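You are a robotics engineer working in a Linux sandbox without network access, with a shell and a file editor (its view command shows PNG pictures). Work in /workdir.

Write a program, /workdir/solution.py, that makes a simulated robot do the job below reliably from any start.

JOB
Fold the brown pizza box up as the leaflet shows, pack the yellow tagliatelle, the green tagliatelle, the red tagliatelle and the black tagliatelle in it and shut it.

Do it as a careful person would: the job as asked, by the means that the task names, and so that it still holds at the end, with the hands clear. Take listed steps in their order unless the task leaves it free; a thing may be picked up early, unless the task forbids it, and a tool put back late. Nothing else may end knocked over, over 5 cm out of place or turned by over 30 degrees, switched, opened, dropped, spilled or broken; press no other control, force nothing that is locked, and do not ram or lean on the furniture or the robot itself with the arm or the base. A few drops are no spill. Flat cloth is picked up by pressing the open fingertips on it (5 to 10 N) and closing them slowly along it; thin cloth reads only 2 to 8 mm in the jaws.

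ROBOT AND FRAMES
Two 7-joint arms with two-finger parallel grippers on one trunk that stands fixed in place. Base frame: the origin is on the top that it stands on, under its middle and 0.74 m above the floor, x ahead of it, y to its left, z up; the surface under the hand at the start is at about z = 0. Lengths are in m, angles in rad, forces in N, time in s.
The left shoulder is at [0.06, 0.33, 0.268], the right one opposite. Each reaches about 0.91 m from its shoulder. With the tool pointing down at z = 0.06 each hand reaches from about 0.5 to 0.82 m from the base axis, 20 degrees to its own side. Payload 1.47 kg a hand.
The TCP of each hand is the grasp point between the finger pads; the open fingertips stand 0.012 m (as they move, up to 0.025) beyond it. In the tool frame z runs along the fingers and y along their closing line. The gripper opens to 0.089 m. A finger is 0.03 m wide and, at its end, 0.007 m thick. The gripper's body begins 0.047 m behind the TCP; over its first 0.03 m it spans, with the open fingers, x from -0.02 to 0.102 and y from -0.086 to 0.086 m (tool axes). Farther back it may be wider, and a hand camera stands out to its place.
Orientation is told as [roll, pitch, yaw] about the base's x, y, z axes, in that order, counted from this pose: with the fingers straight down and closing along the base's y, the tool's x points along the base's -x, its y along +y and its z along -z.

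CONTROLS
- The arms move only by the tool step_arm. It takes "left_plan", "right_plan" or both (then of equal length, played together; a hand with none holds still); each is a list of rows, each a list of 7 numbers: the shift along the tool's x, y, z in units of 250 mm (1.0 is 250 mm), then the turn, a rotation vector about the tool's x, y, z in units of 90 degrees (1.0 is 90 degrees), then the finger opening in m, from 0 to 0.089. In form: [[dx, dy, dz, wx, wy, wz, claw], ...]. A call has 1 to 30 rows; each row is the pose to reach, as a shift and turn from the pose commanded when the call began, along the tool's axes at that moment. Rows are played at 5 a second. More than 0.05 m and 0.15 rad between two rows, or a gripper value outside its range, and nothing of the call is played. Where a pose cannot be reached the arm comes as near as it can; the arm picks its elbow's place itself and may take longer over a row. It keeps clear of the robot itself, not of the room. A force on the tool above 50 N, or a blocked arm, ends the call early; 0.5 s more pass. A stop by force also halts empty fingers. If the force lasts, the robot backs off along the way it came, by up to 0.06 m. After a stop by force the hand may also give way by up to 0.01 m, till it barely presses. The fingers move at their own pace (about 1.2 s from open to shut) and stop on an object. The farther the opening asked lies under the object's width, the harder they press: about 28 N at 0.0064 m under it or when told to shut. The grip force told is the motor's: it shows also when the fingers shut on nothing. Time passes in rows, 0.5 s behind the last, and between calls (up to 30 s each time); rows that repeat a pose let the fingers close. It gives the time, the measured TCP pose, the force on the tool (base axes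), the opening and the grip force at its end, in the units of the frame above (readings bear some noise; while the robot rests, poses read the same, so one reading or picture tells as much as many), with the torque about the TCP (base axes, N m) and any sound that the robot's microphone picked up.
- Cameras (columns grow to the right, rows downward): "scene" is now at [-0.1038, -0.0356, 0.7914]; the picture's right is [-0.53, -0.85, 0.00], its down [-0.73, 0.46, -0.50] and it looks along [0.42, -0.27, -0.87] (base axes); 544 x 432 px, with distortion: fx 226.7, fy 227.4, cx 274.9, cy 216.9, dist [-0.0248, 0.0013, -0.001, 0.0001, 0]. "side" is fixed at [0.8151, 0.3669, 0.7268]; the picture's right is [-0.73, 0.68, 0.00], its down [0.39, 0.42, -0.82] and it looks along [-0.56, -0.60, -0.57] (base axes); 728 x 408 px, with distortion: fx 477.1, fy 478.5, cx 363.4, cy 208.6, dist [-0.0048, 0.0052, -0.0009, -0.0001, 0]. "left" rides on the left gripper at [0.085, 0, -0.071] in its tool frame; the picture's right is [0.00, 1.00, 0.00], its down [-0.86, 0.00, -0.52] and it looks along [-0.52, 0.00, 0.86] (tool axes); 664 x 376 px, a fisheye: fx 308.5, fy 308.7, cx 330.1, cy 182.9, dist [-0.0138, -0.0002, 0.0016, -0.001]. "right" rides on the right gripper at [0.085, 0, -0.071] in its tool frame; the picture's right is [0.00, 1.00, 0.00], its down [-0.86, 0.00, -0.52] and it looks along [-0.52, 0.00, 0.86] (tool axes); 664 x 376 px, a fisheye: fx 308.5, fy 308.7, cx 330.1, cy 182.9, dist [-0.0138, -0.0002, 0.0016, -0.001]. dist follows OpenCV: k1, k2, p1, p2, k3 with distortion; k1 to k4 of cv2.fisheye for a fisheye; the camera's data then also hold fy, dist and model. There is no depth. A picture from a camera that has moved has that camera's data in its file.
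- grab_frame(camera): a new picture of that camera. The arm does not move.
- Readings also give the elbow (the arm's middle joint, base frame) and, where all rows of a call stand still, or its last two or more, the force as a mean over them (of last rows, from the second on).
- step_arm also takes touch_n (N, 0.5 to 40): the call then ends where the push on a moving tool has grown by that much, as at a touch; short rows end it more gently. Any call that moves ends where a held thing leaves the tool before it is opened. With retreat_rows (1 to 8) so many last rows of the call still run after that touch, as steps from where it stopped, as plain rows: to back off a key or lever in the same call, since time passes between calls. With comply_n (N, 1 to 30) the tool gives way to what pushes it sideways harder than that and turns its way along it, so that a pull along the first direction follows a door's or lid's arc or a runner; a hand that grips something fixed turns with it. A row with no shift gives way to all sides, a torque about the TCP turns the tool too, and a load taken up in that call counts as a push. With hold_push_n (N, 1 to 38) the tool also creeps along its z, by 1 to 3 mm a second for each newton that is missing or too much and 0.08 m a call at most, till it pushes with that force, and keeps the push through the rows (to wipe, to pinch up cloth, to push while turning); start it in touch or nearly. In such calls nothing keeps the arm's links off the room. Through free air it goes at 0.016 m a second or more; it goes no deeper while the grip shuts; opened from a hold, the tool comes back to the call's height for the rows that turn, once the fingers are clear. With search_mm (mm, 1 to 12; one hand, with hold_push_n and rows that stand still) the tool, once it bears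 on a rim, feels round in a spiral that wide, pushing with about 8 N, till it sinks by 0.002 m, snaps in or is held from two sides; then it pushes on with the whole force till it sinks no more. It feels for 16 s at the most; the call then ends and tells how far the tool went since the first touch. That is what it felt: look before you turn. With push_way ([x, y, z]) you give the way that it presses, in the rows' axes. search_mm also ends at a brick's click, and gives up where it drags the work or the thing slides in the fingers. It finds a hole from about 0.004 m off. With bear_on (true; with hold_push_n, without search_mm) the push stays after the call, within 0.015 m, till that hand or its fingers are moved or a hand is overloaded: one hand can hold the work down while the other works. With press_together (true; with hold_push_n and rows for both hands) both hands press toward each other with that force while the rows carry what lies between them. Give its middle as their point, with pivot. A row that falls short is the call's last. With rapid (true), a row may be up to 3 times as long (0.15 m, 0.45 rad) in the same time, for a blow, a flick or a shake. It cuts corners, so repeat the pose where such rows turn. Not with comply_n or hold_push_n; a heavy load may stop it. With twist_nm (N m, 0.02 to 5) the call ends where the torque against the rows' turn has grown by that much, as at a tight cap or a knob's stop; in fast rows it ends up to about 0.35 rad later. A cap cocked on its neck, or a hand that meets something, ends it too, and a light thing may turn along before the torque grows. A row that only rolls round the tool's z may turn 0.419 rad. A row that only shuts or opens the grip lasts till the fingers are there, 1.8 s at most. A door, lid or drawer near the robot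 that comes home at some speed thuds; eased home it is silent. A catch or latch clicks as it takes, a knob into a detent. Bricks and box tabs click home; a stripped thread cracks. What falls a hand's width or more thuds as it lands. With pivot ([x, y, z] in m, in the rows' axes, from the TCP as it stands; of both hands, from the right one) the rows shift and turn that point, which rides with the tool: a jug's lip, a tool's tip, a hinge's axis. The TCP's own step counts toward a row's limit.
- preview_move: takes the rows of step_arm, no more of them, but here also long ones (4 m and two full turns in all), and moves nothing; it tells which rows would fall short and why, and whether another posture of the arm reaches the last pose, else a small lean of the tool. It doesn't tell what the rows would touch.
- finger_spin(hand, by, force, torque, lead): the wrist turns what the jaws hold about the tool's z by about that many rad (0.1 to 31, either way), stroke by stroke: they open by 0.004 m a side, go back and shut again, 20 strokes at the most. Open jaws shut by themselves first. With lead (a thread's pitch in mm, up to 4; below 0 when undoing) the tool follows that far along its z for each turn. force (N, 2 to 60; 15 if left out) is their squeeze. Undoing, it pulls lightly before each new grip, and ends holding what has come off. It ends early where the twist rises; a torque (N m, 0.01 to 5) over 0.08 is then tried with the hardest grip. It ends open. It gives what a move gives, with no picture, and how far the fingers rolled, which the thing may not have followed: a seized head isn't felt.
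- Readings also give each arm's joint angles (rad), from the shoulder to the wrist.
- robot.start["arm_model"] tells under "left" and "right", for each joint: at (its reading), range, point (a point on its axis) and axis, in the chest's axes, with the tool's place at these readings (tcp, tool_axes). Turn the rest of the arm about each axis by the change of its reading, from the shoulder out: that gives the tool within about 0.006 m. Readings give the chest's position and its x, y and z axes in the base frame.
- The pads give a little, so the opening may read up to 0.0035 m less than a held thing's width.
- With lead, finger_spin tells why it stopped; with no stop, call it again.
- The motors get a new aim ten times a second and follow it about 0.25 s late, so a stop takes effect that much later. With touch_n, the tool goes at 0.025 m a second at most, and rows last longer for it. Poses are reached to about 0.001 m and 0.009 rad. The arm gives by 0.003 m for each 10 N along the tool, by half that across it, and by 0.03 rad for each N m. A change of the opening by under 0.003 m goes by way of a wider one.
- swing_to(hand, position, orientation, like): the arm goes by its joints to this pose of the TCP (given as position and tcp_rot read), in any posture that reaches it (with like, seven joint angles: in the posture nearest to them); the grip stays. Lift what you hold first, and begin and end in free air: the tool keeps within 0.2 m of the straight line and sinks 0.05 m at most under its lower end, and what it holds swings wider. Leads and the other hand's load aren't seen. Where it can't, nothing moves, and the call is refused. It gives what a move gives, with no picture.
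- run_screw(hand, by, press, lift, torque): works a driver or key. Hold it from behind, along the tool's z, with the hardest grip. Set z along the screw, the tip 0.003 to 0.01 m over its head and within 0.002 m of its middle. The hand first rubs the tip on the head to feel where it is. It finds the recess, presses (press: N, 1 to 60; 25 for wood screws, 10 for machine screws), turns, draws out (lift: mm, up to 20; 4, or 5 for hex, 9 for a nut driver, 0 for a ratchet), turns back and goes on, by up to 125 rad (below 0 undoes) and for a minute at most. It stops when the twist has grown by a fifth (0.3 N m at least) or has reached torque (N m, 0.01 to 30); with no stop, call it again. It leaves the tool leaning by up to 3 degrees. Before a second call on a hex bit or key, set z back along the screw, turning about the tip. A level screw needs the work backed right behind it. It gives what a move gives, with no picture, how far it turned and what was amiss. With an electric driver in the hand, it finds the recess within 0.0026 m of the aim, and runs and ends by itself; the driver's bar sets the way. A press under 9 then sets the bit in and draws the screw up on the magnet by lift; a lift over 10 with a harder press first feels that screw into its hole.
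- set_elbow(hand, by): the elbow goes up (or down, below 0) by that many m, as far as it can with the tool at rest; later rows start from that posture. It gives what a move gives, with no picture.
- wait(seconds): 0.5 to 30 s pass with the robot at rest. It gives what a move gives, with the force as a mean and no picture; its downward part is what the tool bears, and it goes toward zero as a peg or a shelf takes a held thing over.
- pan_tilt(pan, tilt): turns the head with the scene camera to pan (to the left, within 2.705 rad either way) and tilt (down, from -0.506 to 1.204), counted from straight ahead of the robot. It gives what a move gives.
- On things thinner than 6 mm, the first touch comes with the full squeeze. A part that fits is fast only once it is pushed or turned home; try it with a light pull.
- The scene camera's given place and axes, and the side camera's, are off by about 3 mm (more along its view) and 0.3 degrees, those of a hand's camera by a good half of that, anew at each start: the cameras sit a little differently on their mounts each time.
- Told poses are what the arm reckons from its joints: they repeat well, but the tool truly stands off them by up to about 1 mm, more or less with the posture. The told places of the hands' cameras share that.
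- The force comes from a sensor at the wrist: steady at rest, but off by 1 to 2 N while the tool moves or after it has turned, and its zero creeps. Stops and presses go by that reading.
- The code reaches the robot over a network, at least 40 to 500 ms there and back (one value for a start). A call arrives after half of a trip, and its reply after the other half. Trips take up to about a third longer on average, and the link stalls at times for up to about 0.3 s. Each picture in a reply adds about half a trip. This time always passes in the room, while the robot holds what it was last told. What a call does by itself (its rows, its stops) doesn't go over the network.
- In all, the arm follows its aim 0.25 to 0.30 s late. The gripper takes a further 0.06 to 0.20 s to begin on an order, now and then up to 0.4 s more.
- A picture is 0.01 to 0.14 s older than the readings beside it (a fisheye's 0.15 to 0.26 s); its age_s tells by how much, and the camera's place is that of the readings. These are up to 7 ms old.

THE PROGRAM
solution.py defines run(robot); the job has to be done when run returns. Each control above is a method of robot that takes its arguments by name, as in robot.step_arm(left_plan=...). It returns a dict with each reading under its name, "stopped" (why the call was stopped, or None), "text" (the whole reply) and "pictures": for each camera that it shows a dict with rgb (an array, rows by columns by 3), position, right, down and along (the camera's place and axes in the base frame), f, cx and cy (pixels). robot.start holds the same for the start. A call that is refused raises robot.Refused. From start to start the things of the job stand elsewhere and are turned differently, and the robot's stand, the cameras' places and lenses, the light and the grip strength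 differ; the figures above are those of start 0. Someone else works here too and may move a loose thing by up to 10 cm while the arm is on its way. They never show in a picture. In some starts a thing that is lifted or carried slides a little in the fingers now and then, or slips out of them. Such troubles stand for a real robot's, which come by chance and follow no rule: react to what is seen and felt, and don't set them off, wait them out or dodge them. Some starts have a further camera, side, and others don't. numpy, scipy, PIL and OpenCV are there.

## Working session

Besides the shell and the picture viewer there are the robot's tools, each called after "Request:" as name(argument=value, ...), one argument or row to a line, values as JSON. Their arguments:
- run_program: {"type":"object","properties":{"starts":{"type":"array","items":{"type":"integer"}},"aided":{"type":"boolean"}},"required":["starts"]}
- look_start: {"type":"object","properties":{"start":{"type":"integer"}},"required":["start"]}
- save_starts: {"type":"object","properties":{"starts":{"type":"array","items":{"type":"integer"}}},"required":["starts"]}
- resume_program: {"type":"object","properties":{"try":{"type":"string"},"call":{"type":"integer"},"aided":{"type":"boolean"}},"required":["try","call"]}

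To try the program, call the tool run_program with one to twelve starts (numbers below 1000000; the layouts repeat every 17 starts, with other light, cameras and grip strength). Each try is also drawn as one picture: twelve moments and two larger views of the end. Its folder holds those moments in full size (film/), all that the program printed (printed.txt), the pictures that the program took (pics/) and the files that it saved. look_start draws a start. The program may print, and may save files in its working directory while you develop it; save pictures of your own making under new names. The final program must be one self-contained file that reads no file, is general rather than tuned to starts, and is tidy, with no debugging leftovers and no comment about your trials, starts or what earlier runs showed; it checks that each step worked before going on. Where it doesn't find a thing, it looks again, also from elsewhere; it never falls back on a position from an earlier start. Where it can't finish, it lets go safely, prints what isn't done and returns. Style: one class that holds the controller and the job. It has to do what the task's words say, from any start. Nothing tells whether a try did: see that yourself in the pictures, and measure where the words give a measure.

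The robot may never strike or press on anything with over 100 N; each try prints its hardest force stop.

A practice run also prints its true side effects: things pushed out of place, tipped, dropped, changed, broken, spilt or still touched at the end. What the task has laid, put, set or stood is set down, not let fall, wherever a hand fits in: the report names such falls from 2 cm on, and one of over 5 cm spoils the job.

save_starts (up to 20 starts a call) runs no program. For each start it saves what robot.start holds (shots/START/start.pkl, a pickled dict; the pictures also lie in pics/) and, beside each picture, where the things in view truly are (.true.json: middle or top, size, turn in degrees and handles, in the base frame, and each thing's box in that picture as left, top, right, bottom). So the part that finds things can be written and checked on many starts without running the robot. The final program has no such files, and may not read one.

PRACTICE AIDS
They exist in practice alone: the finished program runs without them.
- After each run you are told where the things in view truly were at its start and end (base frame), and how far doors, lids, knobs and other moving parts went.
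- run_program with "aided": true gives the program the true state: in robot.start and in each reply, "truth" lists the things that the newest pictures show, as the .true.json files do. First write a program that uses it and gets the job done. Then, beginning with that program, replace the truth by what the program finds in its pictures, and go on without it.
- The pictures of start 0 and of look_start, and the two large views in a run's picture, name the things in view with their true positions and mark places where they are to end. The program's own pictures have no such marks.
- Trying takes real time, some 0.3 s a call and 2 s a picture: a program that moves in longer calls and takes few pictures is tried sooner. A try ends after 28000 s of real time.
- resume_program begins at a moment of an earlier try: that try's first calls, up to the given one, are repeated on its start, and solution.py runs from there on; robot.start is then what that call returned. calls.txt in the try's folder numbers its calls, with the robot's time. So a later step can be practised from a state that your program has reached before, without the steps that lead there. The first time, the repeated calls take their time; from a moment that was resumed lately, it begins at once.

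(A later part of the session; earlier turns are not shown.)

```bash
cd /workdir && cat src/d_act.py
```

```text
    def arrange(self, goals, gaps):
        """Swings the arms to their goal postures and sets their openings; tells whether that worked."""
        for hand, gap in gaps.items():
            if gap < self.aim[hand][2] - 0.003:
                self.grip(hand, gap)
        swings = self.schedule(goals)
        if swings is None or not all(self.swing(hand, q) for hand, q in swings):
            return False
        for hand, gap in gaps.items():
            if gap > self.aim[hand][2] + 0.003:
                self.grip(hand, gap)
        return True

    def solo_plans(self, strokes, hands=HANDS, handicap=0.0):
        """Ways to play one of the strokes with one hand, best first: (cost, hand, stroke, goals)."""
        plans = []
        for hand in hands:
            for cost, which, q, swept in self.postures(hand, strokes, 6, handicap):
                for rest in self.waiting_postures(OTHER[hand], swept)[:1]:
                    shift = np.abs(rest - self.joints(OTHER[hand])).max()
                    plans.append((cost + 0.15 * shift + 0.2 * (shift > 0), hand, which, {hand: q, OTHER[hand]: rest}))
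        return sorted(plans, key=lambda plan: plan[0])

    def duo_plans(self, place, strokes, holds, handicap=0.0):
        """Ways to play a stroke while the other hand holds the box: (cost, hand, stroke, goals, hold)."""
        handicap = np.broadcast_to(handicap, (len(strokes), len(holds)))
        strokes, holds = ([[placed(place, pose) for pose in path] for path in paths] for paths in (strokes, holds))
        plans = []
        for hand in HANDS:
            ways = self.postures(hand, strokes, 24, handicap.min(1))
            props = self.postures(OTHER[hand], holds, 160) if ways else []
            if props:
                gaps = self.pair_gaps(hand, ways, props)
                extra = (handicap - handicap.min(1, keepdims=True))[np.ix_([w[1] for w in ways], [w[1] for w in props])]
                cost = np.array([way[0] for way in ways])[:, None] + [way[0] for way in props] + crowding(gaps) + extra
                for i, j in enumerate(np.where(gaps > 0, cost, np.inf).argmin(1)):
                    if gaps[i, j] > 0:
                        plans.append((cost[i, j], hand, ways[i][1], {hand: ways[i][2], OTHER[hand]: props[j][2]}, props[j][1]))
        return sorted(plans, key=lambda plan: plan[0])

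    # ---- strokes, in the box frame ----

    def hold_strokes(self, points, away_from, height=CARD, leans=(0.0, 0.3)):
        """Ways to press the shut fingertips on one of the points."""
        holds = []
        for point in points:
            point = np.array([*point, height])
            away = unit((point - away_from) * [1, 1, 0])
            for lean, yaw in itertools.product(leans, np.arange(6) * np.pi / 3):
                rot = turn(np.cross(Z, away), lean) @ upright(turn(Z, yaw) @ away)
                touch = tip_pose(point + Z * (np.abs(rot[2, :2]) @ [0.013, 0.006]), rot, 0.0)
                hold = [raised(touch, 0.085), touch]
                if self.box_gap(hand_balls(*touch)[2:], HAND_RADII[2:], (0, 0, 0)) > 0.003:
                    holds.append(hold)
        return holds

    def press(self, hand, hold, push):
        """Presses on the box with the given push (box frame)."""
        touch, wanted = placed(self.place, hold[1]), -turn(Z, self.place[2]) @ push
        self.touch = touch
        self.move(hand, [raised(touch, 0.008)])
        self.move(hand, [raised(touch, push[2] / 7000)], step=0.007)
        for _ in range(4):
            error = self.force(hand) - wanted
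            self.log("press", hand, self.force(hand))
            if np.linalg.norm(error) < 0.13 * np.linalg.norm(wanted):
                return True
            p, rot, gap = self.aim[hand]
            self.move(hand, [(p + np.clip(error / 3000, -0.005, 0.005), rot, gap)])
        return self.force(hand)[2] > wanted[2] / 2

    def let_go(self, hand):
        self.move(hand, [raised(self.touch, -0.004), raised(self.touch, 0.002), raised(self.touch, 0.085)])

    def withdraw(self, hand, height=0.09):
        """Takes a hand straight up till its fingertips are at the given height."""
        p, rot, gap = self.aim[hand]
        rise = height - (p + rot[:, 2] * fingertip(gap))[2]
        if rise > 0.002:
            self.move(hand, [raised(self.aim[hand], rise)])

    def edge_stroke(self, crease, out, face, path):
        """A hand's poses for a path (outward from a crease, up) of the lower edge of one of its faces."""
        kind, sign = face
        if kind == "pad":
            rot, gap, offset = turn(np.cross(out, Z), -0.04) @ upright(sign * out), WIDE, [0, sign * WIDE / 2, 0]
        else:
            rot, gap = turn(np.cross(out, Z), 0.015) @ upright(sign * np.cross(Z, out)), 0.0
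            offset = [sign * 0.015, 0, 0]
        return [tip_pose(crease + u * out + z * Z - rot @ offset, rot, gap) for u, z in path]

    def push_path(self, length, start, end):
        """The path of a finger's edge that pushes a flap, raised to the start angle, over to the end angle."""
        path = [(length * np.cos(t) + CARD / 2 * np.sin(t), max(0.003, length * np.sin(t) - 0.017 + 0.004 * t))
                for t in np.radians(np.linspace(start, 80, 5))]
        grip = length - 0.012
        for t in np.radians(np.linspace(92, end, 5)):
            path.append((grip * np.cos(t) + CARD / 2 * np.sin(t), CARD / 2 + grip * np.sin(t) - CARD / 2 * np.cos(t)))
        return path

    def engage(self, strokes, holds, handicap, push):
        """Brings one hand to a stroke's start and presses the box down with the other."""
        for cost, hand, which, goals, hold in self.duo_plans(self.place, strokes, holds, handicap)[:4]:
            self.log("plan", round(cost, 2), hand, which, holds[hold][1][0])
            if self.arrange(goals, {hand: strokes[which][0][2], OTHER[hand]: 0.0}):
                self.press(OTHER[hand], holds[hold], push)
                return hand, which
        return None, None

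    def pry(self, hand, poses, length, way, preload=17):
        """Pushes hard against a flat flap's edge and carries it up by friction."""
        self.move(hand, poses([(length + 0.007, 0.01)]))
        self.move(hand, poses([(length + 0.007, -0.0012)]), step=0.006)
        floor = (self.pose(hand)[0] - poses([(length, 0)])[0][0])[2]
        low = floor - 0.0008
        self.log("floor", round(floor, 4), self.force(hand))
        reach = length - 0.004
        self.move(hand, poses([(length + 0.001, low), (reach, low)]), step=0.006)
        for _ in range(3):
            short = preload - self.force(hand) @ way
            self.log("edge", round(reach - length, 4), self.force(hand), (self.pose(hand)[0] - self.aim[hand][0]) * 1000)
            if short < 5:
                break
            reach -= min(0.005, short / 2800)
            self.move(hand, poses([(reach, low)]))
        give = (self.pose(hand)[0] - self.aim[hand][0]) @ way
        shift = reach + give - length
        radius = length - give - max(0, preload - self.force(hand) @ way) / 2800
        arc = [(shift + radius * np.cos(t), floor + CARD / 2 * (1 - np.cos(t)) + radius * np.sin(t))
               for t in np.radians([3, 8, 15, 24, 34, 45, 55])]
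        self.move(hand, poses(arc))
        self.log("arc", round(shift, 4), self.force(hand), self.force(OTHER[hand]))
        return shift

    def flap_options(self, name):
        """The strokes that may fold a flap, the holds that go with them and what each stroke stands for."""
        parent, crease, out, outline = PANELS[name]
        length, along = ((outline - crease) @ out).max(), np.cross(Z, out)
        path = self.push_path(length, 25, OVERFOLD[name.split()[-1]])
        sketch = [(length + 0.008, 0.09), (length + 0.008, 0), path[2], path[5], path[7], path[-1], (path[-1][0], 0.09)]
        offsets = (-0.03, 0, 0.03) if "wing" in name else (-0.05, -0.025, 0, 0.025, 0.05)
        options = [(crease * [1, 1, 0] + offset * along, out, face) for offset in offsets
                   for face in itertools.product(("pad", "rim"), (1, -1))]
        strokes = [self.edge_stroke(*option, sketch) for option in options]
        facing = name.replace("left", "r").replace("right", "left").replace("r ", "right ")
        depths = (0.16,) if name == "lid flap" else (0.14, 0.2) if abs(self.folds.get(facing, 0)) < 10 else (0.11, 0.14)
        holds = self.hold_strokes([(crease - depth * out + offset * along)[:2] for depth in depths
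                                   for offset in (-0.06, -0.03, 0, 0.03, 0.06)], crease)
        lever = np.array([[(hold[1][0] + hold[1][1][:, 2] * 0.024 - option[0]) @ along for hold in holds] for option in options])
        return strokes, holds, (lever / 0.05) ** 2, options

    def fold_flap(self, name):
        _, crease, out, outline = PANELS[name]
        length = ((outline - crease) @ out).max()
        path = self.push_path(length, 25, OVERFOLD[name.split()[-1]])
        strokes, holds, handicap, options = self.flap_options(name)
        hand, which = self.engage(strokes, holds, handicap, 7 * out - HOLD_FORCE * Z)
        if hand is None:
            return False
        self.log(options[which])
        way, shift = turn(Z, self.place[2]) @ out, 0.0
        place = self.place.copy()

        def poses(points):
            return [placed(place, pose) for pose in self.edge_stroke(*options[which], [(u + shift, z) for u, z in points])]

        shift = self.pry(hand, poses, length, way)
        around = [((length + 0.006) * np.cos(t), (length + 0.006) * np.sin(t)) for t in np.radians([55, 40, 25])]
        self.move(hand, poses(around + [(length + 0.008, 0.012), (length + 0.004, 0.004)]))
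        self.move(hand, poses(path))
        self.log("over", self.force(hand))
        self.now = self.robot.wait(seconds=DWELL)
        self.probe("folded", (hand,))
        self.move(hand, poses([(path[-1][0] + 0.012, 0.06), (path[-1][0] + 0.02, 0.09)]))
        self.let_go(OTHER[hand])
        return True

    def slide(self, goal, walls):
        """Takes the box by one of its standing walls and slides it to another place."""
        strokes = []
        for (point, out), finger in itertools.product(walls, (1, -1)):
            rot = upright(finger * out)
            over, shut = tip_pose([*point, 0.02] + 0.006 * out, rot, 0.05), tip_pose([*point, 0.02] + 0 * out, rot, 0.0)
            strokes.append([placed(self.place, raised(over, 0.07)), placed(self.place, over), placed(self.place, shut),
                            placed((np.array(self.place) + goal) / 2, shut), placed(goal, shut), placed(goal, over),
                            placed(goal, raised(over, 0.07))])
        for cost, hand, which, goals in self.solo_plans(strokes)[:4]:
            self.log("slide", round(cost, 2), hand, which)
            if self.arrange(goals, {hand: 0.05}):
                stroke = strokes[which]
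                self.move(hand, stroke[1:2])
                self.move(hand, [stroke[2]] * 5)
                self.log("pinch", self.now[hand + "_opening"], self.force(hand))
                self.move(hand, stroke[3:5], step=0.02, turn_step=0.08)
                self.grip(hand, 0.05)
                self.move(hand, stroke[5:])
                self.place = np.array(goal)
                return True
        return False

    def ear_stroke(self, name, yaw, angle):
        """A shut hand's sweep that turns an ear inward about its upright crease."""
        side, crease, out, _ = PANELS[name]
        rot, shift = panel_frames((0, 0, 0), self.folds)[side]
        up, inward = rot @ PANELS[side][2], rot @ Z
        foot = rot @ (PANELS[side][1] + crease * Y) + shift + 0.016 * up
        tool = turn(up, yaw) @ np.column_stack([np.cross(out, -up), out, -up])
        poses = []
        for t, clear in [(np.radians(-20), 0.008)] + [(t, 0) for t in np.radians(np.linspace(0, angle, 9))]:
            along, normal = out * np.cos(t) + inward * np.sin(t), inward * np.cos(t) - out * np.sin(t)
            corner = tool[:, :2] @ (np.tanh(6 * normal @ tool[:, :2]) * [0.015, 0.011])
            poses.append(tip_pose(foot + 0.038 * along - (CARD / 2 + clear) * normal - corner, tool, 0.0))
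        last = poses[-1][0] - 0.012 * normal
        return [(poses[0][0] + 0.07 * up, tool, 0.0), *poses, (last + 0.012 * up, tool, 0.0), (last + 0.07 * up, tool, 0.0)]

    def nudge_stroke(self, name, tool):
        """A shut hand's push that sets the side wall upright next to one of its ears."""
        side, crease, _, _ = PANELS[name]
        out = PANELS[side][2]
        rot = upright(unit(tool[:, 1] * [1, 1, 0]))
        corner = np.abs(out @ rot[:, :2]) @ [0.015, 0.007]
        wall = PANELS[side][1] * X + 0.6 * crease * Y + (corner + CARD / 2) * out
        return [tip_pose(wall + u * out + z * Z, rot, 0.0)
                for u, z in [(0.024, 0.08), (0.024, 0.038), (-0.001, 0.038), (0.012, 0.042), (0.012, 0.09)]]

    def fold_ear(self, name, angle, straighten=False):
        strokes = [self.ear_stroke(name, yaw, angle) for yaw in np.arange(8) * np.pi / 4]
        if straighten:
            strokes = [stroke + self.nudge_stroke(name, stroke[0][1]) for stroke in strokes]
        crease = PANELS[name][1]
        points = [(x, y) for x in (-0.055, 0, 0.055) for y in (-0.06, 0, 0.06) if np.hypot(x - crease[0], y - crease[1]) > 0.15]
        holds = self.hold_strokes(points, crease)
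        hand, which = self.engage(strokes, holds, 0.0, -15 * Z)
        if hand is None:
            return False
        stroke = [placed(self.place, pose) for pose in strokes[which]]
        self.move(hand, stroke[1:11], step=0.025)
        self.probe("ear", (hand,))
        self.move(hand, stroke[11:], step=0.025)
        self.let_go(OTHER[hand])
        return True

    def roll_stroke(self, sign, path):
        """A hand's poses for a path of its inner fingertip: outward from the front crease, up, lean, opening."""
        poses = []
        for u, z, lean, gap in path:
            rot = turn(X, np.radians(lean)) @ upright(sign * Y)
            poses.append(tip_pose([0, -0.0965 - u / 1000, z / 1000], rot, gap / 1000, sign))
        return poses

    def straddle(self, front, top, inner, low=43):
        """Where the fingertips stand that hold the front's three creases at these angles (see roll_stroke)."""
        ways = [np.array([np.cos(t), np.sin(t)]) for t in np.radians(np.cumsum([front, top, inner]))]
        normals = [np.array([way[1], -way[0]]) for way in ways]
        outer = [0, 1.5] + low * ways[0] + 1.5 * normals[0]
        tip = [0, 1.5] + 53.6 * ways[0] + 6.6 * ways[1] + 35 * ways[2] + 1.5 * normals[2]
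        lean = np.clip(np.arctan2(tip[1] - outer[1], outer[0] - tip[0]), 0, np.radians(52))
        gap = (outer - tip) @ normals[0] / (normals[0] @ [np.cos(lean), -np.sin(lean)])
        return (*tip, np.degrees(lean), gap)

    def roll_front(self, stop=None):
        crease, length = np.array([0, -0.1534, 0]), 0.0526
        curl = [(122, 25, 0, 0), (118, 4, 0, 0), (106, 16, 5, 0), (95, 42, 12, 0), (77, 63, 22, 0), (46, 79, 38, 25),
                (21, 80, 50, 62), (7, 68, 50, 62), (6, 67, 50, 48), (5, 66, 50, 42)]
        rise = [(8, 68, 50, 55)] + [self.straddle(*state) for state in [(50, 12, 88), (62, 11, 77), (70, 10, 70), (80, 10, 60), (90, 10, 60, 38)]]
        tuck = [self.straddle(*state) for state in [(90, 12, 75, 33), (90, 15, 90, 30), (90, 35, 90, 24), (90, 55, 90, 20), (90, 75, 90, 20)]]
        home = [(-8, 22, 0, 9), (-3.3, 22, 0, 0), (-3.3, 22, 0, 0), (-3.3, 22, 0, 0)]
        leave = [(-15, 15, 0, 24), (-15, 15, 0, 24), (-15, 90, 0, 24)]
        strokes = [self.edge_stroke(crease, -Y, ("pad", -sign), [(length + 0.008, 0.09), (length + 0.008, 0)])
                   + self.roll_stroke(sign, [curl[4], curl[6], tuck[1], home[-1], leave[-1]]) for sign in (1, -1)]
        holds = self.hold_strokes([(x, 0.072) for x in (-0.02, 0, 0.02)], crease)
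        hand, which = self.engage(strokes, holds, 0.0, -7 * Y - HOLD_FORCE * Z)
        if hand is None:
            return False
        sign, place = (1, -1)[which], self.place.copy()

        def poses(points):
            return [placed(place, pose) for pose in self.edge_stroke(crease, -Y, ("pad", -sign), points)]

        def play(path, tag):
            self.move(hand, [placed(place, pose) for pose in self.roll_stroke(sign, path)], step=0.015, turn_step=0.1)
            self.log(tag, self.force(hand), self.now[hand + "_opening"])
            self.probe(tag, (hand,))

        self.pry(hand, poses, length, turn(Z, place[2]) @ -Y)
        self.move(hand, poses([((length + 0.008) * np.cos(t), (length + 0.008) * np.sin(t)) for t in np.radians([55, 40])] + [(length + 0.02, 0.04)]))
        self.move(hand, [placed(place, pose) for pose in self.roll_stroke(sign, [(70, 65, 0, 89), (100, 65, 0, 0), (122, 65, 0, 0)])])
        play(curl[:8], "curl")
        play(rise, "rise")
        play(tuck[:3], "35")
        play(tuck[3:], "75")
        play(home, "home")
        for z in (20, 18, 15):
            play([(-3.3, z, 0, 0)], "down")
        play(leave, "left")
        self.let_go(OTHER[hand])
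        return True

    def drag(self, path):
        """Presses the open fingertips on the box's floor or lid and slides it through the given places."""
        path = np.vstack([self.place, path])
        path[:, 2] = np.unwrap(path[:, 2])
        points = [(0, 0), (0, 0.04)] + [(0, 0.24)] * (abs(self.folds.get("back wall", 0)) < 10)
        strokes = []
        for point, yaw in itertools.product(points, np.arange(8) * np.pi / 4):
            touch = tip_pose([*point, CARD], upright(turn(Z, yaw) @ X), 0.06)
            glide = between([placed(place, touch) for place in path], 0.02, 0.1)
            glide = [placed(path[0], touch)] + glide
            strokes.append((raised(glide[0], 0.085), glide, raised(glide[-1], 0.085)))
        sketches = [[first, *(glide[k] for k in np.linspace(0, len(glide) - 1, 5).round().astype(int)), last]
                    for first, glide, last in strokes]
        for cost, hand, which, goals in self.solo_plans(sketches)[:4]:
            self.log("drag", round(cost, 2), hand, which)
            if self.arrange(goals, {hand: 0.06}):
                first, glide, last = strokes[which]
                self.move(hand, [raised(glide[0], 0.006)])
                self.move(hand, [raised(glide[0], -0.002)], step=0.005)
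                self.log("drag touch", self.force(hand))
                self.move(hand, glide, hold_push_n=10)
                self.log("drag end", self.force(hand), (self.pose(hand)[0] - self.aim[hand][0]) * 1000)
                self.move(hand, [last])
                self.place = path[-1].copy()
                return True
        return False

    def lid_turned(self, pose, angle, share):
        """A pose that pinches a part of the lid, once lid and back wall have risen by the angle."""
        p, rot, gap = pose
        crease, pinch = PANELS["back wall"][1], p + rot[:, 2] * 0.012
        rot = turn(X, angle * share) @ rot
        return crease + turn(X, angle) @ (pinch - crease) - rot[:, 2] * 0.012, rot, gap

    def lift_options(self):
        frames, strokes = panel_frames((0, 0, 0), self.folds), []
        for name, offset, share in [("lid flap", 0.0, 1.0)] + [(side + " lid wing", offset, share) for side in HANDS
                                                               for offset in (-0.02, 0.02) for share in (0.4, 0.6)]:
            (rot, shift), (_, crease, out, _) = frames[name], PANELS[name]
            up, inward = rot @ out, rot @ Z
            for sign in (1, -1):
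                tool = np.column_stack([np.cross(sign * inward, -up), sign * inward, -up])
                shut = tip_pose(rot @ (crease + 0.018 * out + offset * Y) + shift, tool, 0.0)
                arc = [self.lid_turned(shut, t, share) for t in np.radians(np.linspace(0, 89, 13))]
                p, tool, _ = arc[-1]
                strokes.append([(shut[0] + 0.07 * up, shut[1], 0.04), (*shut[:2], 0.04), *arc, (p - 0.05 * tool[:, 2], tool, 0.04)])
        return strokes, self.hold_strokes([(x, -0.0935) for x in (-0.06, 0, 0.06)], 0.05 * Y, WALL_HEIGHT, (0.0, 0.3, 0.6)), 0.0

    def raise_lid(self):
        strokes, holds, handicap = self.lift_options()
        hand, which = self.engage(strokes, holds, handicap, -15 * Z)
        if hand is None:
            return False
        stroke = [placed(self.place, pose) for pose in strokes[which]]
        self.move(hand, stroke[1:2])
        self.move(hand, stroke[2:3] * 4)
        self.log("pinch", self.now[hand + "_opening"])
        self.move(hand, stroke[3:-1], step=0.025)
        self.log("lifted", self.force(hand), self.force(OTHER[hand]))
        self.probe("lifted", ("scene",))
        self.now = self.robot.wait(seconds=DWELL)
        self.grip(hand, 0.04)
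        self.move(hand, stroke[-1:])
        self.let_go(OTHER[hand])
        return True

    def shut_strokes(self):
        """Sweeps of a shut hand that take the leaning lid from behind and lay it on the box."""
        crease, hinge = PANELS["back wall"][1], PANELS["back wall"][1] + 0.0532 * Z
        strokes = []
        for x, yaw in itertools.product((-0.04, 0, 0.04), np.arange(4) * np.pi / 2):
            tool = upright(turn(Z, yaw) @ X)
            half = np.abs(tool[1, :2]) @ [0.015, 0.007]
            stroke = []
            for t in np.radians([20, 20, 32, 45, 60, 75, 88]):
                corner = crease + turn(X, t) @ [x, 0.2365, -CARD / 2]
                lean = turn(X, -0.6 * max(0, 0.9 - t))
                stroke.append(tip_pose(corner + lean @ [0, half + 0.012 * (not stroke), -0.022], lean @ tool, 0.0))
            for t in np.radians(np.linspace(100, 180, 9)):
                stroke.append(tip_pose(hinge + turn(X, t) @ [x, 0.16, -CARD / 2] + half * Y, tool, 0.0))
            strokes.append([raised(stroke[0], 0.08), *stroke, raised(stroke[-1], 0.08)])
        return strokes

    def shut_lid(self):
        strokes = [[placed(self.place, pose) for pose in stroke] for stroke in self.shut_strokes()]
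        for cost, hand, which, goals in self.solo_plans(strokes)[:4]:
            self.log("shut", round(cost, 2), hand, which)
            if self.arrange(goals, {hand: 0.0}):
                stroke = strokes[which]
                for part in (stroke[1:8], stroke[8:13], stroke[13:15], stroke[15:16], stroke[16:17], [raised(stroke[-2], -0.003)]):
                    self.move(hand, part, step=0.02)
                    self.log(self.force(hand))
                    self.probe("", (hand, "scene"))
                self.now = self.robot.wait(seconds=DWELL)
                self.move(hand, stroke[-1:])
                return True
        return False

    def nest_grasps(self, foot, tilts):
        """Poses of a hand round a nest that stands at the foot point, and each one's lean."""
        grasps = []
        for yaw, tilt in itertools.product(np.arange(12) * np.pi / 6, tilts):
            rot = upright(turn(Z, yaw) @ X) @ turn(Y, tilt)
            height = 0.005 + 0.015 * abs(np.sin(tilt))
            grasps.append((tip_pose(foot + height * Z + rot[:, 2] * [1, 1, 0] * 0.004, rot, 0.055)[:2], tilt))
        return grasps

    def pick(self, foot):
        grasps = self.nest_grasps(foot, (0, -0.3, 0.3, -0.55, 0.55))
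        strokes = [[(p + 0.09 * Z, rot, 0.078), (p, rot, 0.078)] for (p, rot), _ in grasps]
        for cost, hand, which, goals in self.solo_plans(strokes, handicap=[0.5 * abs(tilt) for _, tilt in grasps])[:4]:
            self.log("pick", round(cost, 2), hand, which, grasps[which][1])
            if self.arrange(goals, {hand: 0.078}):
                break
        else:
            return False
        over, grasp = strokes[which]
        self.move(hand, [grasp], step=0.03)
        self.grip(hand, 0.049)
        self.log("grasp", self.now[hand + "_opening"], self.now[hand + "_grasp_force"], self.force(hand))
        self.move(hand, [(*over[:2], 0.049)], carrying=True)
        return hand, grasps[which][1]

    def put(self, hand, tilt, spot):
        grasps = self.nest_grasps(placed(self.place, (np.array([*spot, CARD]), TOOL_DOWN, 0))[0], (tilt,))
        strokes = [[(p + 0.1 * Z, rot, 0.049), (p, rot, 0.049)] for (p, rot), _ in grasps]
        room = np.array([self.box_gap(hand_balls(*stroke[1][:2], 0.066)[2:], HAND_RADII[2:]) for stroke in strokes])
        for cost, hand, which, goals in self.solo_plans(strokes, (hand,), -60 * np.minimum(room, 0.005))[:4]:
            self.log("put", round(cost, 2), hand, which, room[which])
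            if self.arrange(goals, {}):
                over, down = strokes[which]
                self.move(hand, [raised(down, 0.008)], step=0.03, carrying=True)
                self.move(hand, [down], step=0.005, carrying=True)
                self.log("down", self.force(hand))
                self.grip(hand, 0.064)
                self.move(hand, [(*over[:2], 0.064)])
                return True
        return False
```

```bash
cd /workdir && cat dev/aid.py dev/mk.sh dev/x1.py dev/x2.py dev/x3.py dev/fake.py dev/vis.py dev/ov.py dev/mont.py; ls runs; cat comp.txt | head -30
```

```text
import time
np.set_printoptions(linewidth=200,suppress=True,precision=3)
class Aided(PizzaBoxJob):
    def __init__(s,robot,leaflet=None):
        if 'arm_model' not in robot.start: robot.start['arm_model']=ARM_MODEL
        s.known={}
        super().__init__(robot)
        if leaflet is not None: s.leaflet=np.array([leaflet[0],leaflet[1],np.radians(leaflet[2])])
        s.digest(robot.start.get('truth',[])); s.t0=time.time()
    def log(s,*a): print('%.0f'%s.now['clock'],*a)
    def digest(s,truth):
        d={t['name']:t for t in truth}; s.known.update(d)
        if 'leaflet' in d: s.leaflet=np.array([*d['leaflet']['centre'][:2],np.radians(d['leaflet']['yaw'])])
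        for k,t in d.items():
            if 'now' in t: s.folds[k[16:]]=t['now']
        if 'brown pizza box' in d:
            b=d['brown pizza box']; o=np.array(b['centre'][:2]); yaw=np.radians(b['yaw'])
            num=0;den=0
            for k,t in d.items():
                if 'pivot' in t:
                    n=k[16:]; R,sh=panel_frames((0,0,0),s.folds)[n]
                    if n in('lid flap','lid','wall top','back wall','front wall'):
                        m=(R@PANELS[n][1]+sh)[:2]; v=np.array(t['pivot'][:2])-o; w=m@m
                        num+=w*wrap(np.arctan2(v[1],v[0])-np.arctan2(m[1],m[0])-yaw); den+=w
            s.place=np.array([*o,yaw+num/(den+0.005)])
        return d
    def probe(s,tag='',cams=('scene',)):
        d={}
        for c in cams: d.update(s.digest(s.robot.grab_frame(camera=c).get('truth',[])))
        b=d.get('brown pizza box',{})
        short=lambda n:''.join(w[0] for w in n.split()).upper()
        heard,s.heard=s.heard,""
        s.log('TRUTH',tag,s.place*[1,1,57.3],'z',b.get('centre',[0,0,0])[2],'tilt',b.get('tilt'),' '.join('%s=%.0f'%(short(k[16:]),t['now']) for k,t in sorted(d.items()) if 'now' in t and abs(t['now'])>1.5),'click' if "click" in heard else '','(%.0fs)'%(time.time()-s.t0))
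    def move(s,hand,poses,*a,**k):
        ok=super().move(hand,poses,*a,**k)
        if not ok: s.log('NOT OK',hand,s.now['stopped'],[l for l in s.now['text'].split('\n') if 'reach' in l])
        return ok
    def dump(s,tag=''):
        import json
        json.dump(dict(q={h:s.joints(h).tolist() for h in HANDS},gap={h:s.aim[h][2] for h in HANDS},place=np.array(s.place).tolist(),folds=s.folds,leaflet=np.array(s.leaflet).tolist(),limit=s.left_limit),open('state_%03d%s.json'%(s.now['clock'],tag),'w'))
    def load(s,f):
        import json
        d=json.load(open(f))
        for h in HANDS: s.robot.set(h,np.array(d['q'][h])); s.robot.state[h+'_opening']=d['gap'][h]
        s.now=dict(s.robot.state); s.aim={h:s.pose(h) for h in HANDS}; s.place=np.array(d['place']); s.folds=d['folds']; s.leaflet=np.array(d['leaflet']); s.left_limit=d['limit']
    def schedule(s,goals):
        r=super().schedule(goals)
        if r is None and not hasattr(s.robot,'set'): s.dump()
        return r
#!/bin/bash
cd /workdir; cat src/*.py dev/model.py dev/aid.py $1 > solution.py; python -c "import ast;ast.parse(open('solution.py').read())"
def run(robot):
    j=Aided(robot,(0.51,-0.165,-94)); j.place=np.array([0.296,-0.081,0.141])
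    j.folds={k:88 for k in PANELS if 'side' in k or 'ear' in k or k in('front wall','wall top','inner wall')}
    j.folds.update({'back wall':27,'lid':4,'lid flap':103,'left lid wing':96,'right lid wing':95})
    j.put(*j.pick(np.array((0.147,-0.554,0.012))),(-0.039,-0.037))
    j.probe('packed',('right',))
    j.shut_lid(); j.probe('shut',('scene','side','left'))
def run(robot):
    j=Aided(robot,(0.51,-0.165,-94)); hand='right'
    j.place=np.array([0.296,-0.083,0.143])
    def go(d,tag):
        p,R,_=j.aim[hand]
        j.move(hand,[(p+d,R,0.0)]*2,step=0.02)
        j.log(tag,j.force(hand),j.pose(hand)[0][2],'CLICK' if 'click' in j.now['text'] else ''); j.probe('',(hand,'scene'))
    for k in range(5):
        go(-0.003*Z,'deeper')
        if j.force(hand)[2]>18: break
    j.now=robot.wait(seconds=8)
    go(0.02*Z,'up'); go(0.04*Z,'up'); go(0.12*Z,'up'); j.probe('',('side',))
def run(robot):
    j=Aided(robot,(0.467,-0.085,-88)); h='left'; j.probe('begin')
    R0=j.aim[h][1]; out=-X
    finger=1 if R0[:,1]@out>0 else -1
    def W(pose): return placed(j.place,pose)
    def pad(u,z,roll=-0.04):
        rot=turn(np.cross(out,Z),roll)@upright(finger*out)
        return W(tip_pose(out*(0.1446+u)+Z*z,rot,WIDE,finger))
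    def narrow(u,z,roll=0.0):
        rot=turn(np.cross(out,Z),roll)@upright(np.cross(Z,out)*sg)
        return W(tip_pose(out*(0.1446+u+0.015)+Z*z,rot,0.0))
    def trial(P,F,tag):
        ref=P(0,0)[0]; R=P(0,0)[1]; way=turn(Z,j.place[2])@out
        j.move(h,[P(0.005,0.012)]); j.move(h,[P(0.004,-0.0007)],step=0.005); f0=j.force(h); z0=(j.pose(h)[0]-ref)[2]
        zs=[0,0,0,0,0,0,0,1,2.5,4,6,8,10,12,14,16,18]; us=[2,0,-1,-2,-2,-2,-2]+[-2]*10
        j.move(h,[P(u/1000-0.053*(1-np.cos(np.arcsin(z/53))),z/1000-0.0005) for u,z in zip(us,zs)],hold_push_n=F,push_way=(R.T@-way).tolist())
        at=j.pose(h)[0]-ref
        j.digest(robot.grab_frame(camera=h).get('truth',[]))
        print(tag,F,'%.1f'%j.now['clock'],'f0',f0,'%.1f'%(z0*1000),'F',j.force(h),'H',j.force('right'),'u %.1f z %.1f'%(at@way*1000,at[2]*1000),'ANGLE',j.folds['left side'],j.place*[1,1,57.3])
        j.aim[h]=j.pose(h); p,R,g=j.aim[h]
        j.move(h,[(p+way*0.02,R,g)],step=0.01); j.aim[h]=(*j.pose(h)[:2],g)
        j.digest(robot.grab_frame(camera=h).get('truth',[])); print('   released',j.folds['left side'])
        j.move(h,[P(0.012,0.03),P(-0.02,0.03),P(-0.02,0.002,-0.01),P(-0.02,0.002,-0.01),P(-0.02,0.015)],step=0.02)
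    trial(pad,7,'pad'); trial(pad,5,'pad'); trial(pad,10,'pad')
    sg=-1 if (turn(Z,np.pi/2)@R0)[:,1]@np.cross(Z,out)<0 else 1
    sg=-sg
    j.move(h,[raised(j.aim[h],0.05)]); j.grip(h,0.0); j.move(h,[narrow(0.005,0.06)]); print(j.aim[h][1][:,0],j.joints(h))
    trial(narrow,7,'narrow'); trial(narrow,5,'narrow'); trial(narrow,10,'narrow')
import sys,pickle,json,glob,time
import numpy as np
class Fake:
    class Refused(Exception): pass
    def __init__(s,n,ns):
        s.ns=ns; s.start=pickle.load(open('/workdir/shots/%d/start.pkl'%n,'rb')); tr={}
        for f in glob.glob('/workdir/shots/%d/pics/*.true.json'%n):
            for t in json.load(open(f))['things']: tr[t['name']]=t
        s.start['truth']=list(tr.values()); s.state=dict(s.start); s.state['truth']=[]; s.arms={h:ns['read_arm'](s.start,h) for h in('left','right')}
    def set(s,h,q):
        p,R=s.ns['forward'](s.arms[h],q)[:2]; s.state[h+'_joint angles']=list(q); s.state[h+'_position']=list(p)
        s.state[h+'_tcp_rot']=list(s.ns['Rotation'].from_matrix(R@s.ns['TOOL_DOWN']).as_euler('xyz'))
    def swing_to(s,hand,position,orientation,like):
        s.state['clock']+=0.9+np.abs(np.array(like)-s.state[hand+'_joint angles']).max()/0.88; s.set(hand,np.array(like)); return dict(s.state)
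    def step_arm(s,left_plan=None,right_plan=None,**kw):
        Rot=s.ns['Rotation']
        for h,rows in(('left',left_plan),('right',right_plan)):
            if rows is None: continue
            q=np.array(s.state[h+'_joint angles']); p,R=s.ns['forward'](s.arms[h],q)[:2]
            for r in rows: q=s.ns['follow'](s.arms[h],q,p+R@np.array(r[:3])*0.25,R@Rot.from_rotvec(np.array(r[3:6])*np.pi/2).as_matrix())
            s.set(h,q); s.state[h+'_opening']=rows[-1][6]; s.state['clock']+=0.6+0.2*len(rows); s.state[h+'_contact_force']=[0,0,25]
        return dict(s.state)
    def wait(s,seconds):
        s.state["clock"]+=seconds; return dict(s.state)
    def grab_frame(s,camera): return {'truth':[]}
if __name__=='__main__':
    ns={}; exec(compile(open('/workdir/solution.py').read(),'/workdir/solution.py','exec'),ns); ns['run'](Fake(int(sys.argv[1]),ns))
import numpy as np,cv2,json,glob,pickle
def load(f):
    c=json.load(open(f[:-4]+'.json'))
    for k in('position','right','down','along','dist'): c[k]=np.array(c[k],float)
    c['rgb']=cv2.imread(f)[:,:,::-1].copy(); return c
def project(c,P):
    d=np.asarray(P,float)-c['position']; x=d@c['right'];y=d@c['down'];z=d@c['along']; k=c['dist']
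    if c['model']=='fisheye':
        r=np.hypot(x,y)+1e-12; t=np.arctan2(r,z); t2=t*t
        s=t*(1+t2*(k[0]+t2*(k[1]+t2*(k[2]+t2*k[3]))))/r
        u,v=x*s,y*s; ok=t<1.05
    else:
        ok=z>0.02; z=np.where(ok,z,1); x=x/z;y=y/z; r2=x*x+y*y; ok&=r2<3
        g=1+r2*(k[0]+r2*(k[1]+r2*k[4])); u=x*g+2*k[2]*x*y+k[3]*(r2+2*x*x); v=y*g+k[2]*(r2+2*y*y)+2*k[3]*x*y
    u=c['cx']+c['f']*u; v=c['cy']+c['fy']*v
    H,W=c['rgb'].shape[:2]
    return u,v,ok&(u>=0)&(v>=0)&(u<=W-1)&(v<=H-1)
def ortho(c,o,yaw,xr,yr,res,z=0.003):
    # image: columns = box x, rows = -box y
    xs=np.arange(xr[0],xr[1],res); ys=np.arange(yr[1],yr[0],-res); X,Y=np.meshgrid(xs,ys)
    cs,sn=np.cos(yaw),np.sin(yaw)
    P=np.stack([o[0]+cs*X-sn*Y,o[1]+sn*X+cs*Y,X*0+z],-1)
    u,v,ok=project(c,P)
    im=cv2.remap(c['rgb'],u.astype('f4'),v.astype('f4'),cv2.INTER_CUBIC); im[~ok]=0
    return im
def grid(im,xr,yr,res,step=0.02):
    im=im.copy()
    for x in np.arange(np.ceil(xr[0]/step)*step,xr[1],step):
        u=int(round((x-xr[0])/res)); cv2.line(im,(u,0),(u,6),(255,0,0),1); cv2.putText(im,'%d'%round(x*1000),(u-10,16),0,0.33,(255,255,0),1)
        for y in np.arange(np.ceil(yr[0]/step)*step,yr[1],step):
            v=int(round((yr[1]-y)/res)); cv2.circle(im,(u,v),1,(255,0,0),-1)
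    for y in np.arange(np.ceil(yr[0]/step)*step,yr[1],step):
        v=int(round((yr[1]-y)/res)); cv2.putText(im,'%d'%round(y*1000),(0,v+4),0,0.33,(255,255,0),1)
    return im
import sys; sys.path.insert(0,'/workdir/dev')
from vis import *
def line(im,c,a,b,col,s):
    P=np.linspace(a,b,30); u,v,ok=project(c,P)
    for i in range(29):
        if ok[i] and ok[i+1]: cv2.line(im,(int(u[i]*s+s/2),int(v[i]*s+s/2)),(int(u[i+1]*s+s/2),int(v[i+1]*s+s/2)),col,1)
def ray(c,u,v):
    x=(u-c['cx'])/c['f']; y=(v-c['cy'])/c['fy']
    if c['model']=='fisheye':
        r=np.hypot(x,y); t=r; k=c['dist']
        for _ in range(5): t=r/(1+t*t*(k[0]+t*t*(k[1]+t*t*(k[2]+t*t*k[3]))))
        d=np.array([x/r*np.sin(t),y/r*np.sin(t),np.cos(t)])
    else:
        p=cv2.undistortPoints(np.array([[[u,v]]],float),np.array([[c['f'],0,c['cx']],[0,c['fy'],c['cy']],[0,0,1]]),c['dist'])[0,0]; d=np.r_[p,1]; d/=np.linalg.norm(d)
    return d[0]*c['right']+d[1]*c['down']+d[2]*c['along']
def tri(obs):
    A=np.zeros((3,3));b=np.zeros(3)
    for c,u,v in obs:
        d=ray(c,u,v); M=np.eye(3)-np.outer(d,d); A+=M; b+=M@c['position']
    return np.linalg.solve(A,b)
import sys,cv2,numpy as np,glob,os
def mont(files,out,cols=2,scale=1.0,rot=False):
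    ims=[]
    for f in files:
        im=cv2.imread(f)
        if rot: im=im[::-1,::-1].copy()
        im=cv2.resize(im,None,fx=scale,fy=scale,interpolation=cv2.INTER_CUBIC if scale>1 else cv2.INTER_AREA)
        cv2.putText(im,os.path.basename(f)[:-4],(5,16),0,0.55,(0,0,255),2); ims.append(im)
    H=max(i.shape[0] for i in ims);W=max(i.shape[1] for i in ims)
    ims=[cv2.copyMakeBorder(i,0,H-i.shape[0],0,W-i.shape[1],0) for i in ims]
    while len(ims)%cols: ims.append(ims[0]*0)
    cv2.imwrite(out,np.vstack([np.hstack(ims[i:i+cols]) for i in range(0,len(ims),cols)]))
if __name__=='__main__':
    mont(sys.argv[3:],'/workdir/pics/m.png',int(sys.argv[1]),float(sys.argv[2]))
002_start0
003_start0
004_start2
005_start2
006_start2
007_start2
008_start2
009_start11
010_start11
011_start11
012_start0
012_start14
012_start3
012_start6
013_start11
014_start11
015_start11
016_start11
017_start11
018_start10
018_start11
018_start15
018_start2
019_start2
020_start2
021_start2
022_start2
023_start2
024_start2
025_start2
026_start2
027_start2
028_start2
029_start2
030_start2
031_start2
032_start2
033_start2
034_start2
035_start2
036_start2
037_start2
['left', [0.522, 0.182, 0.199, 1.74, -0.038, 1.22, -2.41], [0, 0, 25], [0.0, 0.0, 0.0], [0.00019608296406503634, -0.0004026925100925668, 0.0003081632582130345], [-0.0003041215583798724, -0.0005236597651040187, -0.0011018446012659726]]
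['left', [1.8854179973041851, 0.10217195627760921, -0.6742900952555176, 2.607304784343583, 0.14422327221488315, 0.45850823499902543, -2.7767513751819286], [0, 0, 25], [0.0, 0.0, 0.0], [1.586096295969064e-07, 6.040046207633765e-08, -7.460871075115616e-08], [1.061735973555547e-07, -3.869377894289912e-07, 1.7160594056696198e-07]]
['left', [1.86533341265293, 0.16397584934402495, -0.636589177945391, 2.6050944880843767, 0.242845180998073, 0.41510561361095033, -2.848669494191575], [0, 0, 25], [0.0, 0.0, 0.0], [1.6435018762583908e-07, 6.20737661827242e-08, -7.446321404272482e-08], [1.0618057683644231e-07, -3.8697231014913295e-07, 1.716119332041342e-07]]
['left', [1.860941746395688, 0.17251971128296711, -0.6295985482972679, 2.6044332609075633, 0.2566629774965614, 0.40926058597316506, -2.8587643955732727], [0, 0, 25], [0.0, 0.0, 0.0], [1.6516700676594276e-07, 6.230348381652817e-08, -7.445343157622131e-08], [1.061814898609682e-07, -3.8697495744339714e-07, 1.716124327645265e-07]]
['left', [1.8562830369280463, 0.1810102192472155, -0.6223280810977883, 2.6036884931960227, 0.2704058343891759, 0.4034784834264526, -2.8688129856560174], [0, 0, 25], [0.0, 0.0, 0.0], [1.6598443403070817e-07, 6.25324422798279e-08, -7.444504635314986e-08], [1.0618231400479563e-07, -3.8697721192462565e-07, 1.7161285737461096e-07]]
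['left', [1.851369343692696, 0.18944509096410966, -0.6147950266229019, 2.602861687437505, 0.28405534595783105, 0.39775508203745585, -2.8788030481574554], [0, 0, 25], [0.0, 0.0, 0.0], [1.6680242556632585e-07, 6.276072467281679e-08, -7.44379932311745e-08], [1.061830368674685e-07, -3.8697909962863424e-07, 1.716132114533521e-07]]
['left', [1.846213383270245, 0.19782271648443112, -0.6070169528848377, 2.6019544156278087, 0.2975950269947332, 0.3920861177378462, -2.888723747332594], [0, 0, 25], [0.0, 0.0, 0.0], [1.6762093399402822e-07, 6.298841420671053e-08, -7.443219341221607e-08], [1.0618365035013391e-07, -3.8698064917842565e-07, 1.7161350118146334e-07]]
['right', [-0.180387678591267, -0.11821821167804501, 0.873590276027826, 2.846301666056647, 0.29752896324939754, 0.41629659323094165, 2.0771868271056024], [0, 0, 25], [0.0, 0.0, 0.0], [-4.344243659248903e-08, -9.055582920747263e-07, 9.038233842184606e-07], [-2.0450955132237135e-07, -3.423896353571718e-06, -3.380241164369175e-07]]
['right', [-0.22924714627361356, -0.04528990046979048, 0.896332212638702, 2.850779708538589, 0.18283405985419324, 0.3535615001446347, 2.1572474863044495], [0, 0, 25], [0.0, 0.0, 0.0], [-1.033962770957686e-08, -9.130338087803835e-07, 9.149900258818844e-07], [-2.0157170879832884e-07, -3.4241570519019193e-06, -3.378192178736373e-07]]
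['right', [-0.19235739723012804, -0.07658587779780922, 0.9059437096106134, 2.875605674802682, 0.2611645974679002, 0.35211048778190424, 2.1281279466656136], [0, 0, 25], [0.0, 0.0, 0.0], [-8.978217336252925e-09, -9.094007812626703e-07, 8.772916803342218e-07], [-2.0156851835617065e-07, -3.4241576370108854e-06, -3.378189205477248e-07]]
['right', [-0.18059943077581359, -0.08544570528652047, 0.9074431422187641, 2.8820784162131643, 0.2829581625898448, 0.35259476512291343, 2.12027698865892], [0, 0, 25], [0.0, 0.0, 0.0], [-8.889663893896227e-09, -9.083967892620226e-07, 8.670157900288883e-07], [-2.0156603045857956e-07, -3.4241578950353476e-06, -3.378186588626138e-07]]
['right', [-0.16838203494726864, -0.09419830206721676, 0.9085924688179997, 2.888444077790722, 0.3043895148630924, 0.3532509680520037, 2.1128483955374295], [0, 0, 25], [0.0, 0.0, 0.0], [-8.810275731185868e-09, -9.074003966547117e-07, 8.567563513414006e-07], [-2.0155987072949203e-07, -3.4241580979764267e-06, -3.378180710290935e-07]]
['right', [0.2780130135706949, -0.5180901058204717, 0.8704322786265496, 3.028925401401188, 0.7740576174102748, 0.6313460491017489, 2.067496859150164], [0, 0, 25], [0.0, 0.0, 0.0], [-9.811032988804591e-08, -8.739415859049249e-07, 5.689746544260132e-07], [-2.0149766858448204e-07, -3.42417618688755e-06, -3.378158652881246e-07]]
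['right', [0.19871740487523235, -0.6771892987544575, 0.7332520564595778, 2.9419323421568704, 0.6255920309663935, 0.8703688664610579, 2.02681835984128], [0, 0, 25], [0.0, 0.0, 0.0], [-2.7200281280115313e-07, -8.744262482152099e-07, 6.712891147675482e-07], [-2.0113253178930614e-07, -3.4244271739794936e-06, -3.3796657746831554e-07]]
['right', [0.20217638713928437, -0.7264226113631423, 0.705161808689669, 2.9253937002907735, 0.6047492421529438, 0.9357221455727666, 2.0305054234245863], [0, 0, 25], [0.0, 0.0, 0.0], [-3.174302751485225e-07, -8.718590033818252e-07, 6.7110554125005e-07], [-2.0103331643793383e-07, -3.424452293751708e-06, -3.379449409766517e-07]]
['left', [1.9483682077518538, -0.1986814574188257, -0.7649499307164648, 2.5556413654247434, -0.2040629639001609, 0.7406752123948273, -2.516014699393404], [0, 0, 25], [0.0, 0.0, 0.0], [1.058780836060702e-07, 8.042550619924427e-08, -5.2035082936940924e-08], [5.51326637613786e-08, -3.966118442789178e-07, 1.7065429167102965e-07]]
['left', [1.1071765164166258, 0.47463140835256423, 0.08608481704980031, 1.7477042583961448, -0.0494332664827688, 0.921426856206761, -0.4500000000000002], [0, 0, 25], [0.0, 0.0, 0.0], [0.0, 0.0, 0.0], [-2.796738751483406e-16, -1.1494201214153777e-16, 2.5430997403080016e-16]]
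['left', [1.1123692895648676, 0.5909527390118365, 0.07798024307066463, 1.786043047405063, -0.0625865797199105, 0.7670613284498956, -0.4415184753634633], [0, 0, 25], [0.0, 0.0, 0.0], [-3.910563539655243e-10, 8.836624210140087e-10, -8.791359307203095e-11], [-2.9058060356734887e-10, -1.3850063832190887e-10, 9.927455302064993e-12]]
['left', [1.1197730815762803, 0.5796685932337021, 0.07972797167780868, 1.7989965427494916, -0.06301162804817563, 0.7654551254773843, -0.43178700681417287], [0, 0, 25], [0.0, 0.0, 0.0], [-3.913181445547309e-10, 8.841406773374416e-10, -8.890278790918416e-11], [-2.9058060356596903e-10, -1.385006383387419e-10, 9.927462300874933e-12]]
['left', [0.9442311141669663, 0.33965664613958396, 0.02987344467980065, 2.189664570471744, -0.017332661607138602, 0.6125535299951255, -0.5842093173319829], [0, 0, 25], [0.0, 0.0, 0.0], [-4.1861769606299504e-10, 9.320212934760264e-10, -1.1725399817752447e-10], [-3.037778917296603e-10, -1.4806111892217454e-10, 8.718693321233586e-12]]
['left', [0.9442311141669663, 0.33965664613958396, 0.02987344467980065, 2.189664570471744, -0.017332661607138602, 0.6125535299951255, -0.5842093173319829], [0, 0, 25], [0.0, 0.0, 0.0], [-4.1861769606299504e-10, 9.320212934760264e-10, -1.1725399817752447e-10], [-3.037778917296603e-10, -1.4806111892217454e-10, 8.718693321233586e-12]]
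['left', [0.9339376209077483, 0.20863099123622847, 0.030912505727733956, 2.138117970583889, -0.008966534415197153, 0.7950309188318335, -0.6003404370738489], [0, 0, 25], [0.0, 0.0, 0.0], [-7.414497904534301e-10, 1.3685447219913272e-09, -4.5259623826510165e-10], [-4.967404265686855e-10, -3.0601421397075697e-10, 7.846223670782138e-12]]
['left', [0.9339376209077483, 0.20863099123622847, 0.030912505727733956, 2.138117970583889, -0.008966534415197153, 0.7950309188318335, -0.6003404370738489], [0, 0, 25], [0.0, 0.0, 0.0], [-7.414497904534301e-10, 1.3685447219913272e-09, -4.5259623826510165e-10], [-4.967404265686855e-10, -3.0601421397075697e-10, 7.846223670782138e-12]]
['left', [0.6866715221950372, 0.056215290138952115, 0.19221821102572037, 2.640365155557449, -0.024881910318288854, 0.44624125245204344, -0.09540104374687686], [0, 0, 25], [0.0, 0.0, 0.0], [-2.1702468155915255e-09, -7.924641637346852e-10, -4.70406742725249e-09], [-1.4153532592804336e-09, 4.5601284183498417e-10, -1.8601305093652678e-09]]
['left', [0.6880465077522658, 0.10867946947098754, 0.18573679766341133, 2.6413947970259346, -0.052242685174107954, 0.3939352740492839, -0.07547824417400639], [0, 0, 25], [0.0, 0.0, 0.0], [-2.1821733864335613e-09, -8.057853412291038e-10, -4.7027456963333325e-09], [-1.4147065036672646e-09, 4.508778667795582e-10, -1.859966104429493e-09]]
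['left', [0.6886071881515646, 0.11625283438084708, 0.1843454255472661, 2.6413043115379646, -0.05645386862889591, 0.38662320119685584, -0.07240708489768803], [0, 0, 25], [0.0, 0.0, 0.0], [-2.1832918251085687e-09, -8.077686991514454e-10, -4.7016564704016606e-09], [-1.415191207127077e-09, 4.5134205114733115e-10, -1.8601043485665522e-09]]
['left', [0.6892549556412981, 0.12386082916471208, 0.18284212678498438, 2.6411548366611046, -0.060740718709663424, 0.37933476175191516, -0.06927836321864944], [0, 0, 25], [0.0, 0.0, 0.0], [-2.1843950537281387e-09, -8.097616605029501e-10, -4.700556974907011e-09], [-1.415676371310345e-09, 4.518175743544046e-10, -1.8602424186282287e-09]]
['left', [0.689994443532814, 0.13150214114168096, 0.18122347230665728, 2.640946266547174, -0.06509785178350334, 0.37207070639000905, -0.06609553622893427], [0, 0, 25], [0.0, 0.0, 0.0], [-2.1854828502476664e-09, -8.117682775976576e-10, -4.699451956052814e-09], [-1.416160120997591e-09, 4.5230194714349614e-10, -1.8603792033178757e-09]]
['left', [0.6908301033698376, 0.13917544189903416, 0.17948638214456983, 2.6406785235845716, -0.06951922123378622, 0.3648317292957227, -0.06286253218082084], [0, 0, 25], [0.0, 0.0, 0.0], [-2.1865562693790253e-09, -8.137922141715492e-10, -4.698346909443041e-09], [-1.4166400217080997e-09, 4.5279304214283934e-10, -1.8605151854611913e-09]]
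['right', [0.20285638936659323, -0.5993452620521834, 1.4078007956187397, 2.9121667791055863, 1.0730620403006432, 0.6376865213367362, 2.171598882358095], [0, 0, 25], [0.0, 0.0, 0.0], [-6.501295968242005e-08, -3.478183696059567e-07, 1.3338192847434094e-07], [-4.229333234759632e-07, 1.4981247881051797e-07, -1.8678028553595256e-07]]
```

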